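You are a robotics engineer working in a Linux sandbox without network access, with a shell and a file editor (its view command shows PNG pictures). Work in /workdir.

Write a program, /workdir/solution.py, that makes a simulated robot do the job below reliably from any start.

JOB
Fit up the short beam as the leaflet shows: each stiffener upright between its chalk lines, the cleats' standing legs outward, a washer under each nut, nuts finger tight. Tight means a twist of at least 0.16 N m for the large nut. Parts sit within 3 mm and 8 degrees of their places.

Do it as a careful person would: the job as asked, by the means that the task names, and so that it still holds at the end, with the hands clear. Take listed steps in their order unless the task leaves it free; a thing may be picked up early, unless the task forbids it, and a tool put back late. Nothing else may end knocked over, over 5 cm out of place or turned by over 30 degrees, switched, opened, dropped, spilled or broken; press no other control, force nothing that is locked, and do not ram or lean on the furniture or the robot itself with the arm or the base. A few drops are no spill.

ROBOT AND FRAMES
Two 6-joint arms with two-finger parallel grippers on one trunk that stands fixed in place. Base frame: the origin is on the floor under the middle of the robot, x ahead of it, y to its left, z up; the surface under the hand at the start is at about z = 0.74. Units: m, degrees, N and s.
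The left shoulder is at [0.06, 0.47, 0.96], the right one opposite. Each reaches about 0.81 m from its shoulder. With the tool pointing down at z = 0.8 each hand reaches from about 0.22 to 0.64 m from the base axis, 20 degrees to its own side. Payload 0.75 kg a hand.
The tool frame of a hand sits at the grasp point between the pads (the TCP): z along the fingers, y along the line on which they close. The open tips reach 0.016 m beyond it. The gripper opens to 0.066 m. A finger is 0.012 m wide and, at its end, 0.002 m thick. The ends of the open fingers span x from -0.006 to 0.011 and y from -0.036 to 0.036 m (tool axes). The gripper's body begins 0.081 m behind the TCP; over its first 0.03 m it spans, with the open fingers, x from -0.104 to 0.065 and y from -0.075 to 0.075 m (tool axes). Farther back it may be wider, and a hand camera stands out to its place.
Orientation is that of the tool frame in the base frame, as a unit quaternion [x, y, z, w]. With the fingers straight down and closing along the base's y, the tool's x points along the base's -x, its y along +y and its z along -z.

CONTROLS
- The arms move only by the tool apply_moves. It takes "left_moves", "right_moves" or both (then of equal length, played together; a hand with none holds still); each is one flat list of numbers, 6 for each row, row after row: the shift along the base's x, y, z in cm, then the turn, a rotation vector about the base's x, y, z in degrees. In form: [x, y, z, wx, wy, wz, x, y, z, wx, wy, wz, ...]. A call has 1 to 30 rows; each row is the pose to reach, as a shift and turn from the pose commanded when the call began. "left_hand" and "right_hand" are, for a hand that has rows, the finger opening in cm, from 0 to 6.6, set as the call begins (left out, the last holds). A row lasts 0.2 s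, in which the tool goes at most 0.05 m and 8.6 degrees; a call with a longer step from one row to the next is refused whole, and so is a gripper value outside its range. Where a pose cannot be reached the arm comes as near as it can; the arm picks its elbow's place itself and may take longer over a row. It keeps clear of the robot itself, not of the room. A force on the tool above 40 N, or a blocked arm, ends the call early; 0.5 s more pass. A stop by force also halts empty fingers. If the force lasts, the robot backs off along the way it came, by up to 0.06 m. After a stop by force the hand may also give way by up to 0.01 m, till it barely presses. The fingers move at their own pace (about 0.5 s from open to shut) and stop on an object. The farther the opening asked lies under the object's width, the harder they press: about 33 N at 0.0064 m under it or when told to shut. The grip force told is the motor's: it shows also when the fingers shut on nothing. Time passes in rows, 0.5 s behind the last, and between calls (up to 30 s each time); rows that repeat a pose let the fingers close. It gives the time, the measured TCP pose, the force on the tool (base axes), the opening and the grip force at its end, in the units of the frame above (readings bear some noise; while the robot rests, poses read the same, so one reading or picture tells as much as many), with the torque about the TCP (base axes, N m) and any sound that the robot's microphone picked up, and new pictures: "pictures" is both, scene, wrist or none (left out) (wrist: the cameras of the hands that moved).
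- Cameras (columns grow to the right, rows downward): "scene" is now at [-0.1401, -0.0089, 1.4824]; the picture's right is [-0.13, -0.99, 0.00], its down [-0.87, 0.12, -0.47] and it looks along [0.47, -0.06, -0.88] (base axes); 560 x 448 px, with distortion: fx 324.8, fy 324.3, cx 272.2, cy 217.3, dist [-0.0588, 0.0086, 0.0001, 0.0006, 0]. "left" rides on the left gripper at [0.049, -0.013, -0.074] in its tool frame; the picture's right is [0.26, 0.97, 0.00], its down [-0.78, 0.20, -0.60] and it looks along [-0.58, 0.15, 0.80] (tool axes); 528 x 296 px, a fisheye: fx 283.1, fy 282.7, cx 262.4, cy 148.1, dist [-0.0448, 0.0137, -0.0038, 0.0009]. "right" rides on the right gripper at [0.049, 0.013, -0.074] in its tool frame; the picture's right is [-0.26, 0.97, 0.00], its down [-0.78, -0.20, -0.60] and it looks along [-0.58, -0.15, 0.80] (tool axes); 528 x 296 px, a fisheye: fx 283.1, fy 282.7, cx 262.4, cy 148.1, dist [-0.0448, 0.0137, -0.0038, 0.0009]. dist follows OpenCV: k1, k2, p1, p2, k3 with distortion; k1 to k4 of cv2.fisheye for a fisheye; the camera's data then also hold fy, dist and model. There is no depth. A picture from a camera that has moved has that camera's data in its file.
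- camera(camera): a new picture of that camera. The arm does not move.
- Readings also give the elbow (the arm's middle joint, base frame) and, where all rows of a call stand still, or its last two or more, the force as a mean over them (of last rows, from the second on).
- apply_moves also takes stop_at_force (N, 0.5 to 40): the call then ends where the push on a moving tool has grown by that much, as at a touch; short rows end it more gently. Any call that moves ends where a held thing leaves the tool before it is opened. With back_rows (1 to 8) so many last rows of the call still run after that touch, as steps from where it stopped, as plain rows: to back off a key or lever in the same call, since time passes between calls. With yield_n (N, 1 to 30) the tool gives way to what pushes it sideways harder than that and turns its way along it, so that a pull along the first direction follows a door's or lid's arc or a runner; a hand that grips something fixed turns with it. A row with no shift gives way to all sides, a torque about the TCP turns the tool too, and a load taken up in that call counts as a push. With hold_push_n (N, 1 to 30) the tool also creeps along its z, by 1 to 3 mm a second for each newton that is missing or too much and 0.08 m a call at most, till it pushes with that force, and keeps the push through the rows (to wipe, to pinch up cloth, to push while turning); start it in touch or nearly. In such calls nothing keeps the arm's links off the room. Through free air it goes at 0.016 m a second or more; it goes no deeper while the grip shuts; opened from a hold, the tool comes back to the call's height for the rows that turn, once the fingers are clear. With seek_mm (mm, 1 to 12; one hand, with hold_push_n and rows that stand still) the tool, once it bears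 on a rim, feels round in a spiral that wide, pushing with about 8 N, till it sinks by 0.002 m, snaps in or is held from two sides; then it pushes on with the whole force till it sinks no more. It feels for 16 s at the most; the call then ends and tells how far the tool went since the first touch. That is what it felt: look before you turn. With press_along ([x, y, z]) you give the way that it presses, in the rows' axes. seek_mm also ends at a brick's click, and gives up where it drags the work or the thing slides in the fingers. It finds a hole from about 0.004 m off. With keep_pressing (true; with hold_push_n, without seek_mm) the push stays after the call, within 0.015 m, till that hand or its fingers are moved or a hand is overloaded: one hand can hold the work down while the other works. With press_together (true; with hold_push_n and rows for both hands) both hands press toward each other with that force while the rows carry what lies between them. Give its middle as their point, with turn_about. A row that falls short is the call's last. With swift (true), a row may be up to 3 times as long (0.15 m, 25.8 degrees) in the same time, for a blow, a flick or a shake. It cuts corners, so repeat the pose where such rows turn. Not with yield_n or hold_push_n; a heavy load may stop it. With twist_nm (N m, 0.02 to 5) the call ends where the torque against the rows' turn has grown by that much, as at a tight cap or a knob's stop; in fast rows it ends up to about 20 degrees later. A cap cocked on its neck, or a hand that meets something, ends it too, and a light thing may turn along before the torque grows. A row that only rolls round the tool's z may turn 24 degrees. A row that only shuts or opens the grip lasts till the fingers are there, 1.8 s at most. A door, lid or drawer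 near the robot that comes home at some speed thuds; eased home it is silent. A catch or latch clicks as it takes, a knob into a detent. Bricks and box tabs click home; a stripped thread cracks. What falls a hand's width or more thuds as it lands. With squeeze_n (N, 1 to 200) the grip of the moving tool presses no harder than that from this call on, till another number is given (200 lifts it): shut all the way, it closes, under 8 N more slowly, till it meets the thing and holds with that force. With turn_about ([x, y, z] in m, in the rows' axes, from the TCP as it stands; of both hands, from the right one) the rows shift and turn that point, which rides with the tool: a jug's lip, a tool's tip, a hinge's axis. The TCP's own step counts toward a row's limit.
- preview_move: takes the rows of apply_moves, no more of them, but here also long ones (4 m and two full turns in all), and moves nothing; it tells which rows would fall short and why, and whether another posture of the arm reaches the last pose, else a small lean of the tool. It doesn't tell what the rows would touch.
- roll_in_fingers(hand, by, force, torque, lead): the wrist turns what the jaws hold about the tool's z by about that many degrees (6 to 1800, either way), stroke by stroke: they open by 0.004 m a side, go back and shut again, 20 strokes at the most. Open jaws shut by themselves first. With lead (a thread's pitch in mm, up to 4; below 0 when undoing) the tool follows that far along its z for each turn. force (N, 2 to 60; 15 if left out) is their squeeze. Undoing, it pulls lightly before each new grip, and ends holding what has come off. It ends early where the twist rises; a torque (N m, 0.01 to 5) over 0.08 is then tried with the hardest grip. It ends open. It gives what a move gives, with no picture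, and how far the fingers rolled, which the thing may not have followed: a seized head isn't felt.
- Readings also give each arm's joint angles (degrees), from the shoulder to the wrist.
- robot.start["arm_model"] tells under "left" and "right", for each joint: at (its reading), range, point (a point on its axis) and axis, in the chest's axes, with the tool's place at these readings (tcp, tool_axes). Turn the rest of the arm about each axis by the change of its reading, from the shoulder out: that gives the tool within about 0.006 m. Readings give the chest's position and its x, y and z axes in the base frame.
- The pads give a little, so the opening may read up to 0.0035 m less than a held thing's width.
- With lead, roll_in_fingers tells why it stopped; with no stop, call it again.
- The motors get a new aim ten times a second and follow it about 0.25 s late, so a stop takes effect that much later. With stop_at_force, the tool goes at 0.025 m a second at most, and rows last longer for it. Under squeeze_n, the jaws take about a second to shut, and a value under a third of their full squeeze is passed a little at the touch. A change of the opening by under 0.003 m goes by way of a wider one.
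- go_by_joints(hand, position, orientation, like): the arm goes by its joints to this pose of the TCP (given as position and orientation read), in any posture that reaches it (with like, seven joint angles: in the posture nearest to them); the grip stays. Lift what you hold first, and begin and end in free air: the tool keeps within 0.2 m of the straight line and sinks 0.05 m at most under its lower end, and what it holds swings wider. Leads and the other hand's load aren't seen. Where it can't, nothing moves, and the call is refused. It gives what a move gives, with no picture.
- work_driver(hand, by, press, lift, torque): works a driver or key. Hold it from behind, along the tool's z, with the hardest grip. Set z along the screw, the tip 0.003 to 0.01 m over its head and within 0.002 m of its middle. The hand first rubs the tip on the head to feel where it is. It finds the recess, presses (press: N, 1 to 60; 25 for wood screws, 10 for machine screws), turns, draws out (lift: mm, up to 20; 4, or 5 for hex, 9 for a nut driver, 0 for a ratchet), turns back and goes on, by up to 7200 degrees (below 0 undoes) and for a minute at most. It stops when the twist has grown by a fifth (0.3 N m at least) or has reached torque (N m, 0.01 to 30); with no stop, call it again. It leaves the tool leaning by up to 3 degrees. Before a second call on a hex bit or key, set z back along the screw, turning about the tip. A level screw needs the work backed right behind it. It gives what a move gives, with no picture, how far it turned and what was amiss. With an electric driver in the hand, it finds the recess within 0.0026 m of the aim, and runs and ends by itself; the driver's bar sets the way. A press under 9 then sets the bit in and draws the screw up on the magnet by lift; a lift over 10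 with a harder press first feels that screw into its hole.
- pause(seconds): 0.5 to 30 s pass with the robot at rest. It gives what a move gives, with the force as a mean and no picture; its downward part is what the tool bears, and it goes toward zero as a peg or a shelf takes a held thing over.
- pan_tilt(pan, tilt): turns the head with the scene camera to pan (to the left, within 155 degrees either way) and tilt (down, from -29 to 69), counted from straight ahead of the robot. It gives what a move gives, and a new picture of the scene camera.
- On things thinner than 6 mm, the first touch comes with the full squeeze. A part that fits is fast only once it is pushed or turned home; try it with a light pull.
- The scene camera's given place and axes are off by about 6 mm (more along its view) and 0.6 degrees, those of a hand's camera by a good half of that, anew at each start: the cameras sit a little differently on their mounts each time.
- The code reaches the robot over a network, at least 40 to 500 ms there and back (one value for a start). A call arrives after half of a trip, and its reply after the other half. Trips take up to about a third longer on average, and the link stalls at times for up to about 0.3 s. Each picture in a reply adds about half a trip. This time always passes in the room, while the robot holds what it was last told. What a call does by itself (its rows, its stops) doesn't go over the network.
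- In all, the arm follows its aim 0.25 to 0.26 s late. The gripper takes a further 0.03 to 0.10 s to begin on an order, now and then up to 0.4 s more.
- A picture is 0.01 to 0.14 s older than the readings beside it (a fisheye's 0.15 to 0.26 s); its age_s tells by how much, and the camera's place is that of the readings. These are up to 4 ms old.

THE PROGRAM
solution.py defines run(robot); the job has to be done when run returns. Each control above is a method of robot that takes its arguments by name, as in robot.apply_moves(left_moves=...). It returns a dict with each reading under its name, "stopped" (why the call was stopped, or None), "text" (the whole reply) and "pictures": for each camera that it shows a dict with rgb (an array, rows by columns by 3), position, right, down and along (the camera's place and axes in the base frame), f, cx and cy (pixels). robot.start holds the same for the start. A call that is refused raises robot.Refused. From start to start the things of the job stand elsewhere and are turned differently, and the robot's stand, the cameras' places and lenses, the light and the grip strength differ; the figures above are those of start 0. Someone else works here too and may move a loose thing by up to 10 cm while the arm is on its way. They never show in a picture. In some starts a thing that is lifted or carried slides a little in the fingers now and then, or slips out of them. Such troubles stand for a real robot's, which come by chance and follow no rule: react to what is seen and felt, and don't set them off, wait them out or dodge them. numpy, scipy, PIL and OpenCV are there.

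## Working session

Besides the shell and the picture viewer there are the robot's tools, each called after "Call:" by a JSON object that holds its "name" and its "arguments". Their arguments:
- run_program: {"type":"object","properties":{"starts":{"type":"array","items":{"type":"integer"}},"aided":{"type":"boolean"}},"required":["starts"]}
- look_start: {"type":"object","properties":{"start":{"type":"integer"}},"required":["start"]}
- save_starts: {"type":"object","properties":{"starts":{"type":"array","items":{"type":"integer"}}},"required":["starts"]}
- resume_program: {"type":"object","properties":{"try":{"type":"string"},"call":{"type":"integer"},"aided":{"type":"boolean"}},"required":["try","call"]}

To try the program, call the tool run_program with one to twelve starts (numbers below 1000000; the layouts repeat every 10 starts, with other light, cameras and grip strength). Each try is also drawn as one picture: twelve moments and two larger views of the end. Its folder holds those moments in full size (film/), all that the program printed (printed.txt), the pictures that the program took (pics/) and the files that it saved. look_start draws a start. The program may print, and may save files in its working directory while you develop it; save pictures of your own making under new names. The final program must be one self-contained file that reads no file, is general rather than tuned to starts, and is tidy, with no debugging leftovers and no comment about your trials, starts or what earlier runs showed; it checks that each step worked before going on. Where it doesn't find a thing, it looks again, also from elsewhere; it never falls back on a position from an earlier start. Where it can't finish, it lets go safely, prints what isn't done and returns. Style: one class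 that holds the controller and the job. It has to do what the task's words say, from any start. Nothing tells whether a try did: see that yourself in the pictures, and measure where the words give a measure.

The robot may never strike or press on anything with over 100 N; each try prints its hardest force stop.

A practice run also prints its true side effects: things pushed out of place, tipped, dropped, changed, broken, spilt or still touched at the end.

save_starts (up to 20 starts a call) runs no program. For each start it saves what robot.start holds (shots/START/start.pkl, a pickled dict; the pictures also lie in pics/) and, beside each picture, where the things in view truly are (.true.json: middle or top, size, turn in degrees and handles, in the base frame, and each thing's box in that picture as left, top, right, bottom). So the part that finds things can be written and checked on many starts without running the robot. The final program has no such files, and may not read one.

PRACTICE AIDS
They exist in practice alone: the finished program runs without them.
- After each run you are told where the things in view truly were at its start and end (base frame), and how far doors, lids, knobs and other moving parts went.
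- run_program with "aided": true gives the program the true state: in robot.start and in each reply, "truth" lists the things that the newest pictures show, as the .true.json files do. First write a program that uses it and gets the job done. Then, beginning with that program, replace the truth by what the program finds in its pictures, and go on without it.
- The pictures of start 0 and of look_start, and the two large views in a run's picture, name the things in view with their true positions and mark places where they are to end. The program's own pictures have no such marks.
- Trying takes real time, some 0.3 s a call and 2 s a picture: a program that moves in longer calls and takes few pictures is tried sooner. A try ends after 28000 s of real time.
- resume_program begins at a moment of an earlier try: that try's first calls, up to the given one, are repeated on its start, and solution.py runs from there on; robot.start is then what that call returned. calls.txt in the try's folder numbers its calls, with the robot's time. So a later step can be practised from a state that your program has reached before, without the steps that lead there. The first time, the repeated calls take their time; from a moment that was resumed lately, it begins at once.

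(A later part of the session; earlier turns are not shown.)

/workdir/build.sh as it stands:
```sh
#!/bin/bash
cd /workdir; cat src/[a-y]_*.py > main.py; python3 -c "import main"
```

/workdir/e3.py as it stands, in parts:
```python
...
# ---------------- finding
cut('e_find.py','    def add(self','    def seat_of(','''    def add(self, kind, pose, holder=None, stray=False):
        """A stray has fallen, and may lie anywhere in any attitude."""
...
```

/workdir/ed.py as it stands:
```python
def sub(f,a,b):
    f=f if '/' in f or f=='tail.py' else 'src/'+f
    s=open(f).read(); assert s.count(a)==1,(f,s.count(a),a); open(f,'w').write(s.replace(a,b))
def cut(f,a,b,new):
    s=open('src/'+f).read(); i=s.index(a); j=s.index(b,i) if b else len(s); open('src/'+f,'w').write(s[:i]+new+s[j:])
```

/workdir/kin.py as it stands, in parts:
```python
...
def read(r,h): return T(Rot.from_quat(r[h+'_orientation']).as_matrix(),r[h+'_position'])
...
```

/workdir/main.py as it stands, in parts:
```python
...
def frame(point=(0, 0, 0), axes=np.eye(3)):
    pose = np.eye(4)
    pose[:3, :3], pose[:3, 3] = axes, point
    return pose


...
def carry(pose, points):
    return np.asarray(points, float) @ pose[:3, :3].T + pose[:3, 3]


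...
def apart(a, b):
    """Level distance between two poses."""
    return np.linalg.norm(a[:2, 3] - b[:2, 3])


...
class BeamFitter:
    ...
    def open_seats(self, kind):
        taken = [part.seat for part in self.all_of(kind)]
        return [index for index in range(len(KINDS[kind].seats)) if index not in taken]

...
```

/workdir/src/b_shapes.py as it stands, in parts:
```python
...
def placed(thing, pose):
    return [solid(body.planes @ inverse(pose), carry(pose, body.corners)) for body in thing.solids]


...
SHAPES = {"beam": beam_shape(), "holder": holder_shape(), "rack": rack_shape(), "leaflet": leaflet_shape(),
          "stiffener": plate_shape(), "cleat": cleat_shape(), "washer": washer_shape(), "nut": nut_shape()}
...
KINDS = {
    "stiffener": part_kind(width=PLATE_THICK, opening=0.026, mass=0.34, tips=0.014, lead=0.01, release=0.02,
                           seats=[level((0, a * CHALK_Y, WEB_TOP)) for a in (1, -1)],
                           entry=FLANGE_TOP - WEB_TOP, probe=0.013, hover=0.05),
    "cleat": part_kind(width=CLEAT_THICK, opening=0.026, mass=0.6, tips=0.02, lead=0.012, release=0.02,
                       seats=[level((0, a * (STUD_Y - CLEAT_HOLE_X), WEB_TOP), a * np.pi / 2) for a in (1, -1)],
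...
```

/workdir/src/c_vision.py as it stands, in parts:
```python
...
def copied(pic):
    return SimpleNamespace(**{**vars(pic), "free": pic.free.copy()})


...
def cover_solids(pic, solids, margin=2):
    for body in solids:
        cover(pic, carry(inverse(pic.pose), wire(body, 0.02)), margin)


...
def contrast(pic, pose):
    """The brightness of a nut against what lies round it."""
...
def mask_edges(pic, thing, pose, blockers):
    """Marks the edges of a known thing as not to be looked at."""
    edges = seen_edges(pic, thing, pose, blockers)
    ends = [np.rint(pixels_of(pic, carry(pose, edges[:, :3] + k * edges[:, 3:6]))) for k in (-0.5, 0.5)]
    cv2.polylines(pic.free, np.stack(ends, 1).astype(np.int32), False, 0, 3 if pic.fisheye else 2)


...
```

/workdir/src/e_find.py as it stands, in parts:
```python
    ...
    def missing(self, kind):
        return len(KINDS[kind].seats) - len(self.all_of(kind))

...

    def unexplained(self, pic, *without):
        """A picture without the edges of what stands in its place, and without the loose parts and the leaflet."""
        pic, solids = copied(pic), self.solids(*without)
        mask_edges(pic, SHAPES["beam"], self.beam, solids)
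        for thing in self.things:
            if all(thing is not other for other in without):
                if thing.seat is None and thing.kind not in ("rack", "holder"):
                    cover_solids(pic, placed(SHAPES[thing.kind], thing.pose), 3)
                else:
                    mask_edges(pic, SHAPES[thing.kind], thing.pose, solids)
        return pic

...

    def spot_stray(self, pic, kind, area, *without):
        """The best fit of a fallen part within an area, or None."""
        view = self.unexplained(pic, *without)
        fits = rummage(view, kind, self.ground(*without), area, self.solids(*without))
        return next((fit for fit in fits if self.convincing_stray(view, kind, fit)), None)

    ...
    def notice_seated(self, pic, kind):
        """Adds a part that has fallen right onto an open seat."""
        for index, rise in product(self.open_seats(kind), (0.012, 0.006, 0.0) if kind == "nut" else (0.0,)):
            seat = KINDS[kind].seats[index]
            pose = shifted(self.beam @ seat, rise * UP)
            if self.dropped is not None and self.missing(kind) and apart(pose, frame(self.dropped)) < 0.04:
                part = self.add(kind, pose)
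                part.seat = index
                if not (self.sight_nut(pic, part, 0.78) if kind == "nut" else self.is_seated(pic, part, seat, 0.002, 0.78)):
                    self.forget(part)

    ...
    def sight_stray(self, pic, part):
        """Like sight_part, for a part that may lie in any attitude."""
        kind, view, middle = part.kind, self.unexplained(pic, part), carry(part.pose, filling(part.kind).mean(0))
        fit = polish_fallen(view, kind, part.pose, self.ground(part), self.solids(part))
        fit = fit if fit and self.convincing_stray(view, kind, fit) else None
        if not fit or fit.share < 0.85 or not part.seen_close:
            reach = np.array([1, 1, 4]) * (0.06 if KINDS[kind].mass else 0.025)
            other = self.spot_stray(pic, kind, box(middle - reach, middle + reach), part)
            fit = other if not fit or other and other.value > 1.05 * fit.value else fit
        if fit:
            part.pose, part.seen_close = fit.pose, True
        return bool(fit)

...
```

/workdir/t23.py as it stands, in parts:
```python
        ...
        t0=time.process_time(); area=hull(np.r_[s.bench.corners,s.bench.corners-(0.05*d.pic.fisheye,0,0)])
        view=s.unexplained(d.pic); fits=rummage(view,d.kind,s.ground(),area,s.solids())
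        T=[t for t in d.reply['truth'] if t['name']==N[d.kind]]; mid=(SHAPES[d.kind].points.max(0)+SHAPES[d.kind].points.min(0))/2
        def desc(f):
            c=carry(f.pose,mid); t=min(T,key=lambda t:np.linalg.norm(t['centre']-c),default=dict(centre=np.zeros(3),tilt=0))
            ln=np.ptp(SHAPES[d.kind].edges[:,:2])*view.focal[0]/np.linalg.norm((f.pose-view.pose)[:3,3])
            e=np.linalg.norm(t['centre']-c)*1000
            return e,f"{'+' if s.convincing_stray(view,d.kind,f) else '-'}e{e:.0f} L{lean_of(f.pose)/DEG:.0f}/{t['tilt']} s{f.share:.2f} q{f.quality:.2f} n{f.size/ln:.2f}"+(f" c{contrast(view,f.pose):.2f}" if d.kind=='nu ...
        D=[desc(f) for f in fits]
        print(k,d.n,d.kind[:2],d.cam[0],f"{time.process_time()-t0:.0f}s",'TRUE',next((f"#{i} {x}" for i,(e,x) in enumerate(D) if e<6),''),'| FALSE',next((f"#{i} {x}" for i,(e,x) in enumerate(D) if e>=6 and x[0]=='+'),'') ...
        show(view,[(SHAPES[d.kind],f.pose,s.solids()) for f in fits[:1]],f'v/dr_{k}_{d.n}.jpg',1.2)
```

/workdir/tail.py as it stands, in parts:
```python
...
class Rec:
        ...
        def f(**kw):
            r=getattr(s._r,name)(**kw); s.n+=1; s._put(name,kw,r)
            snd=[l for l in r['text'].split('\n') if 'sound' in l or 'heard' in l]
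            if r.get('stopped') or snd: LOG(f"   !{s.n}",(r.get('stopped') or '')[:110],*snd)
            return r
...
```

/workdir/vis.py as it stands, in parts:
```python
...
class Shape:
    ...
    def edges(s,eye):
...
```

```bash
cd /workdir; python3 - <<'E'
import cv2,numpy as np
names=['200_29','200_61','201_29','201_98','202_31','202_78','202_96','203_65']
ims=[cv2.putText(cv2.imread(f'v/dr_{n}.jpg'),n,(5,20),0,0.6,(0,255,255),2) for n in names]
cv2.imwrite('v/a.png',np.vstack([np.hstack(ims[i:i+2]) for i in range(0,8,2)]))
E
```

```text
(no output)
```

View /workdir/v/a.png

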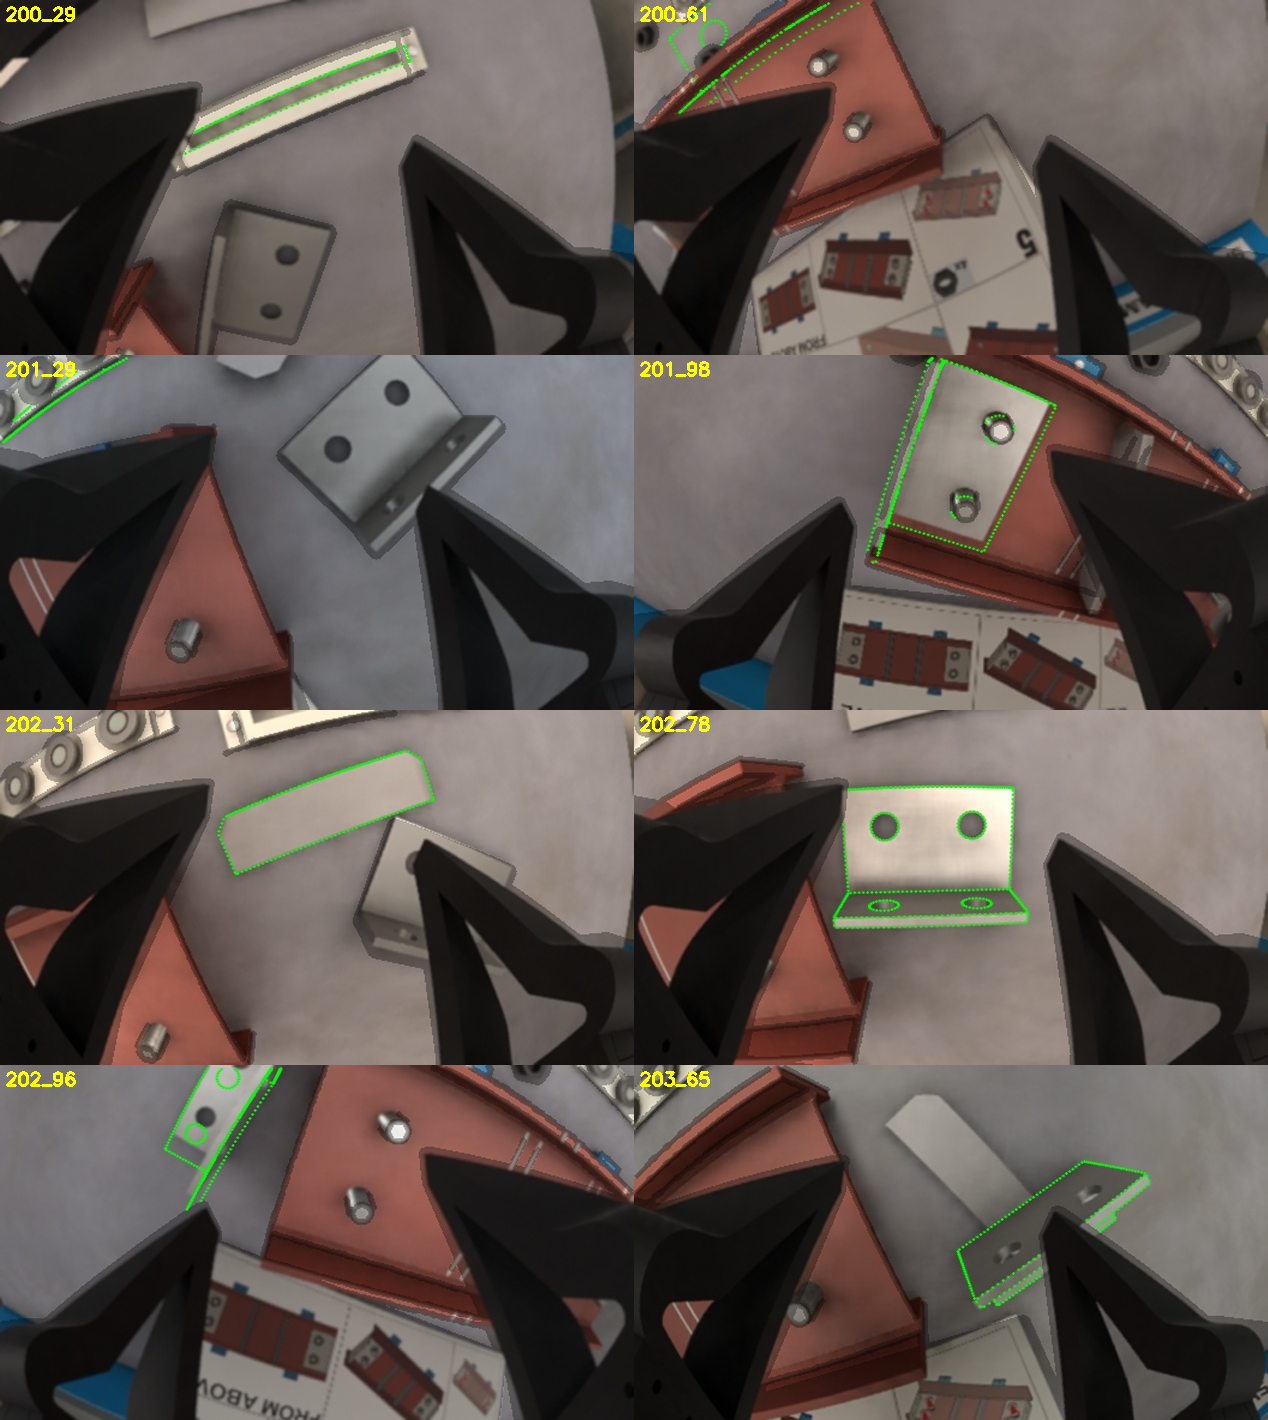

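```bash
cd /workdir; cat > e4.py <<'E'
from ed import *
cut('e_find.py','    def unexplained(','    def spot_stray(','''    def unexplained(self, pic, kind, *without):
        """A picture without the known things; of those on which a part of this kind may lie, only without the edges."""
        pic, solids = copied(pic), self.solids(*without)
        mask_edges(pic, SHAPES["beam"], self.beam, solids)
        for thing in self.things:
            if all(thing is not other for other in without):
                if thing.seat is not None or thing.kind == "rack" and not KINDS[kind].mass:
                    mask_edges(pic, SHAPES[thing.kind], thing.pose, solids)
                else:
                    cover_solids(pic, placed(SHAPES[thing.kind], thing.pose), 3)
        return pic

    @staticmethod
    def convincing_stray(pic, kind, fit):
        """Whether a fit rests on enough edges, and on edges that run in more than one direction."""
        length = np.ptp(SHAPES[kind].edges[:, :2]) * pic.focal[0] / np.linalg.norm((fit.pose - pic.pose)[:3, 3])
        least, most = np.linalg.eigvalsh(fit.info[:3, :3])[1:]
        dark = kind != "nut" or contrast(pic, fit.pose) < 0.85
        return dark and fit.size > 0.35 * length and fit.share > 0.78 and fit.quality > 0.45 and least > 0.03 * most

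''')
sub('e_find.py','self.unexplained(pic, *without)\n','self.unexplained(pic, kind, *without)\n')
sub('e_find.py','self.unexplained(pic, part),','self.unexplained(pic, part.kind, part),')
sub('e_find.py','''            if self.dropped is not None and self.missing(kind) and apart(pose, frame(self.dropped)) < 0.04:''','''            likely = self.dropped is not None and (kind != "nut" or apart(pose, frame(self.dropped)) < 0.03)
            if likely and self.missing(kind) and index in self.open_seats(kind):''')
s=open('t23.py').read()
s=s.replace("s.unexplained(d.pic)","s.unexplained(d.pic,d.kind)").replace("c=carry(f.pose,mid);","c=carry(f.pose,mid)-off;")
s=s.replace("        def desc(f):","        off=s.beam[:3,3]-np.r_[{0:(0.445,-0.05),3:(0.445,-0.05),5:(0.445,-0.05),1:(0.495,0),2:(0.495,0),4:(0.545,0),6:(0.595,-0.1),7:(0.595,-0.05),8:(0.595,0),9:(0.495,0.05)}[int(k)%10],0.752]\n        def desc(f):\n            ev=np.linalg.eigvalsh(f.info[:3,:3])")
s=s.replace('n{f.size/ln:.2f}"','n{f.size/ln:.2f} b{ev[1]/ev[2]:.2f}"').replace("if e<6)","if e<lim)").replace("e>=6 and","e>=lim*2.5 and").replace("        D=[desc","        lim=7 if d.pic.fisheye else 12\n        D=[desc")
open('t23.py','w').write(s)
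E
python3 e4.py && ./build.sh; export OMP_NUM_THREADS=1 OPENBLAS_NUM_THREADS=1; (timeout 570 python3 t23.py stiffener,cleat dropscene 200 201 202 203 205 206 207 > v/a1.txt 2>&1 & timeout 570 python3 t23.py washer,nut drop 209 210 > v/a2.txt 2>&1; wait); cat v/a1.txt v/a2.txt
```

```text
200 31 st s 4s TRUE  | FALSE #0 +e650 L3/90 s0.91 q0.75 n0.69 b0.05
200 49 st s 4s TRUE  | FALSE #0 +e650 L3/90 s0.87 q0.73 n0.69 b0.05
200 64 cl s 4s TRUE  | FALSE 
200 89 cl s 5s TRUE #0 +e3 L0/0 s0.92 q0.64 n1.74 b0.57 | FALSE 
201 31 st s 3s TRUE  | FALSE #0 +e592 L5/90 s0.82 q0.56 n0.82 b0.09
201 47 st s 3s TRUE  | FALSE #2 +e596 L0/90 s0.79 q0.50 n0.81 b0.08
201 63 cl s 5s TRUE #1 +e2 L147/147 s0.84 q0.67 n0.97 b0.77 | FALSE #3 +e40 L90/147 s0.82 q0.51 n0.97 b0.33
201 100 cl s 4s TRUE #1 +e2 L147/147 s0.83 q0.68 n0.97 b0.80 | FALSE #3 +e38 L90/147 s0.81 q0.55 n0.97 b0.29
202 33 st s 3s TRUE  | FALSE 
202 49 st s 3s TRUE #0 +e4 L0/0 s0.84 q0.70 n0.74 b0.50 | FALSE 
202 80 cl s 4s TRUE #0 +e1 L0/0 s0.92 q0.68 n1.59 b0.50 | FALSE #4 +e73 L10/0 s0.78 q0.58 n1.61 b0.29
202 98 cl s 4s TRUE #0 +e1 L0/0 s0.92 q0.69 n1.59 b0.50 | FALSE #16 +e460 L90/0 s0.81 q0.65 n0.98 b0.52
203 35 st s 2s TRUE  | FALSE #0 +e465 L4/90 s0.91 q0.71 n0.80 b0.11
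203 51 st s 3s TRUE  | FALSE #0 +e480 L4/90 s0.86 q0.70 n0.81 b0.12
203 67 cl s 3s TRUE #11 -e10 L90/90 s0.76 q0.60 n0.79 b0.44 | FALSE #1 +e253 L2/90 s0.90 q0.73 n1.15 b0.13
203 81 cl s 4s TRUE #0 +e1 L0/0 s0.85 q0.66 n2.02 b0.66 | FALSE 
205 100 cl s 4s TRUE #0 +e7 L147/147 s0.83 q0.48 n1.01 b0.54 | FALSE 
205 114 cl s 4s TRUE #1 +e3 L90/90 s0.92 q0.70 n0.85 b0.62 | FALSE 
206 109 cl s 5s TRUE #0 +e2 L0/0 s0.87 q0.70 n1.61 b0.64 | FALSE 
206 138 cl s 4s TRUE #0 +e3 L0/0 s0.91 q0.69 n2.08 b0.55 | FALSE #12 +e32 L90/0 s0.79 q0.53 n1.03 b0.68
207 99 cl s 4s TRUE #0 +e3 L0/0 s0.91 q0.71 n2.05 b0.68 | FALSE #19 +e523 L90/0 s0.87 q0.73 n0.99 b0.67
207 121 cl s 4s TRUE #0 +e3 L0/0 s0.90 q0.70 n2.05 b0.75 | FALSE 
209 112 wa l 1s TRUE #0 +e1 L0/180 s0.81 q0.57 n1.23 b0.59 | FALSE 
209 113 wa l 1s TRUE #0 +e1 L0/180 s0.80 q0.65 n1.23 b0.77 | FALSE 
209 127 wa l 1s TRUE #0 +e1 L0/0 s1.00 q0.89 n1.20 b0.76 | FALSE #6 +e95 L0/0 s0.90 q0.66 n0.50 b0.56
209 128 wa l 1s TRUE #0 +e1 L0/0 s0.96 q0.80 n1.23 b0.80 | FALSE #8 +e95 L0/0 s0.90 q0.64 n0.40 b0.59
209 141 wa r 1s TRUE  | FALSE 
209 142 wa r 1s TRUE  | FALSE 
209 155 wa r 1s TRUE #0 +e1 L0/0 s0.96 q0.84 n1.16 b0.67 | FALSE #8 +e93 L0/0 s0.79 q0.56 n0.60 b0.55
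209 156 wa r 1s TRUE #0 +e1 L0/0 s0.94 q0.84 n1.15 b0.61 | FALSE #22 +e570 L0/180 s0.82 q0.47 n0.85 b0.10
209 169 nu l 6s TRUE #0 +e0 L0/0 s0.96 q0.68 n1.13 b0.74 c0.63 | FALSE 
209 170 nu l 7s TRUE #0 +e0 L0/0 s0.93 q0.65 n1.17 b0.60 c0.61 | FALSE 
209 185 nu l 5s TRUE #4 +e1 L90/90 s0.83 q0.63 n0.87 b0.77 c0.78 | FALSE 
209 186 nu l 7s TRUE #4 +e1 L90/90 s0.83 q0.55 n0.84 b0.79 c0.77 | FALSE #20 +e124 L83/0 s0.78 q0.61 n0.83 b0.10 c0.85
209 199 nu r 5s TRUE #0 +e2 L0/0 s0.93 q0.88 n1.23 b0.90 c0.47 | FALSE 
209 200 nu r 5s TRUE #0 +e1 L0/0 s0.93 q0.86 n1.24 b0.87 c0.48 | FALSE 
209 215 nu r 5s TRUE #3 +e2 L0/0 s0.88 q0.56 n1.08 b0.76 c0.59 | FALSE 
209 216 nu r 4s TRUE #1 +e2 L0/0 s0.92 q0.57 n1.09 b0.79 c0.56 | FALSE 
210 113 wa l 1s TRUE  | FALSE #0 +e40 L0/0 s0.94 q0.68 n0.48 b0.59
210 114 wa l 1s TRUE  | FALSE 
210 127 wa l 1s TRUE #0 +e1 L0/0 s0.91 q0.86 n1.18 b0.92 | FALSE 
210 128 wa l 1s TRUE #0 +e1 L0/0 s0.89 q0.86 n1.18 b0.86 | FALSE 
210 144 wa r 1s TRUE #0 +e1 L0/0 s0.94 q0.89 n1.21 b0.97 | FALSE 
210 145 wa r 1s TRUE #0 +e1 L0/0 s0.94 q0.89 n1.23 b0.92 | FALSE 
210 158 wa r 1s TRUE #0 +e1 L0/0 s0.89 q0.86 n1.16 b0.83 | FALSE #18 +e111 L0/0 s0.85 q0.61 n0.62 b0.51
210 159 wa r 1s TRUE #0 +e1 L0/180 s0.93 q0.88 n1.23 b0.98 | FALSE 
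210 173 nu l 4s TRUE #0 +e1 L0/0 s0.90 q0.73 n0.94 b0.90 c0.54 | FALSE 
210 174 nu l 5s TRUE #11 +e1 L0/0 s0.90 q0.75 n0.71 b0.52 c0.46 | FALSE 
210 189 nu r 7s TRUE #10 +e1 L0/0 s0.93 q0.74 n0.69 b0.42 c0.48 | FALSE 
210 190 nu r 9s TRUE #4 +e1 L0/0 s0.83 q0.66 n0.79 b0.49 c0.47 | FALSE 
210 215 nu r 7s TRUE #0 +e2 L0/0 s0.97 q0.86 n1.13 b0.89 c0.55 | FALSE 
210 216 nu r 9s TRUE #0 +e2 L0/0 s0.96 q0.84 n1.14 b0.85 c0.54 | FALSE 
210 229 nu r 5s TRUE #0 +e2 L0/0 s0.92 q0.85 n1.12 b0.83 c0.49 | FALSE 
210 230 nu r 4s TRUE #0 +e2 L0/0 s0.92 q0.83 n1.16 b0.84 c0.45 | FALSE 
```

```bash
cd /workdir; ls; wc -l src/*.py; cat build.sh mk.sh; ls runs | tail -20
```

```text
__pycache__
a.txt
b.txt
ba.py
build.sh
cal1.pkl
cal1.py
cal2.py
cal3.pkl
cal3.py
cal4.py
dev.py
e1.py
e2.py
e3.py
e4.py
ed.py
extra.py
fin1.py
fin2.py
fr1.py
geo.py
kin.py
lk.py
main.py
mk.sh
mont.py
pics
pv.py
rec.py
resume.py
runs
shots
sl.sh
solution.py
src
src_bak1
src_bak2
src_bak3
src_old
src_old2
st.py
start0
t1.py
t10.py
t11.py
t12.py
t13.py
t14.py
t15.py
t16.py
t17.py
t18.py
t18.txt
t19.py
t2.py
t20.py
t21.py
t22.py
t23.py
t3.py
t4.py
t5.py
t6.py
t7.py
t8.py
t9.py
tail.py
up.py
v
vis.py
x1.py
x2.py
   232 src/a_base.py
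   349 src/b_shapes.py
   427 src/c_vision.py
   300 src/d_control.py
   270 src/e_find.py
   212 src/f_plan.py
   292 src/g_handle.py
   160 src/h_nuts.py
   132 src/i_job.py
  2374 total
#!/bin/bash
cd /workdir; cat src/[a-y]_*.py > main.py; python3 -c "import main"
#!/bin/bash
cd /workdir; ./build.sh && cat main.py tail.py "$@" > solution.py && python3 -c "import solution"
021_start177
022_start107
022_start117
022_start127
022_start137
022_start147
022_start157
022_start167
023_start200
023_start201
023_start202
023_start203
023_start204
023_start205
023_start206
023_start207
023_start208
023_start209
023_start210
023_start211
```

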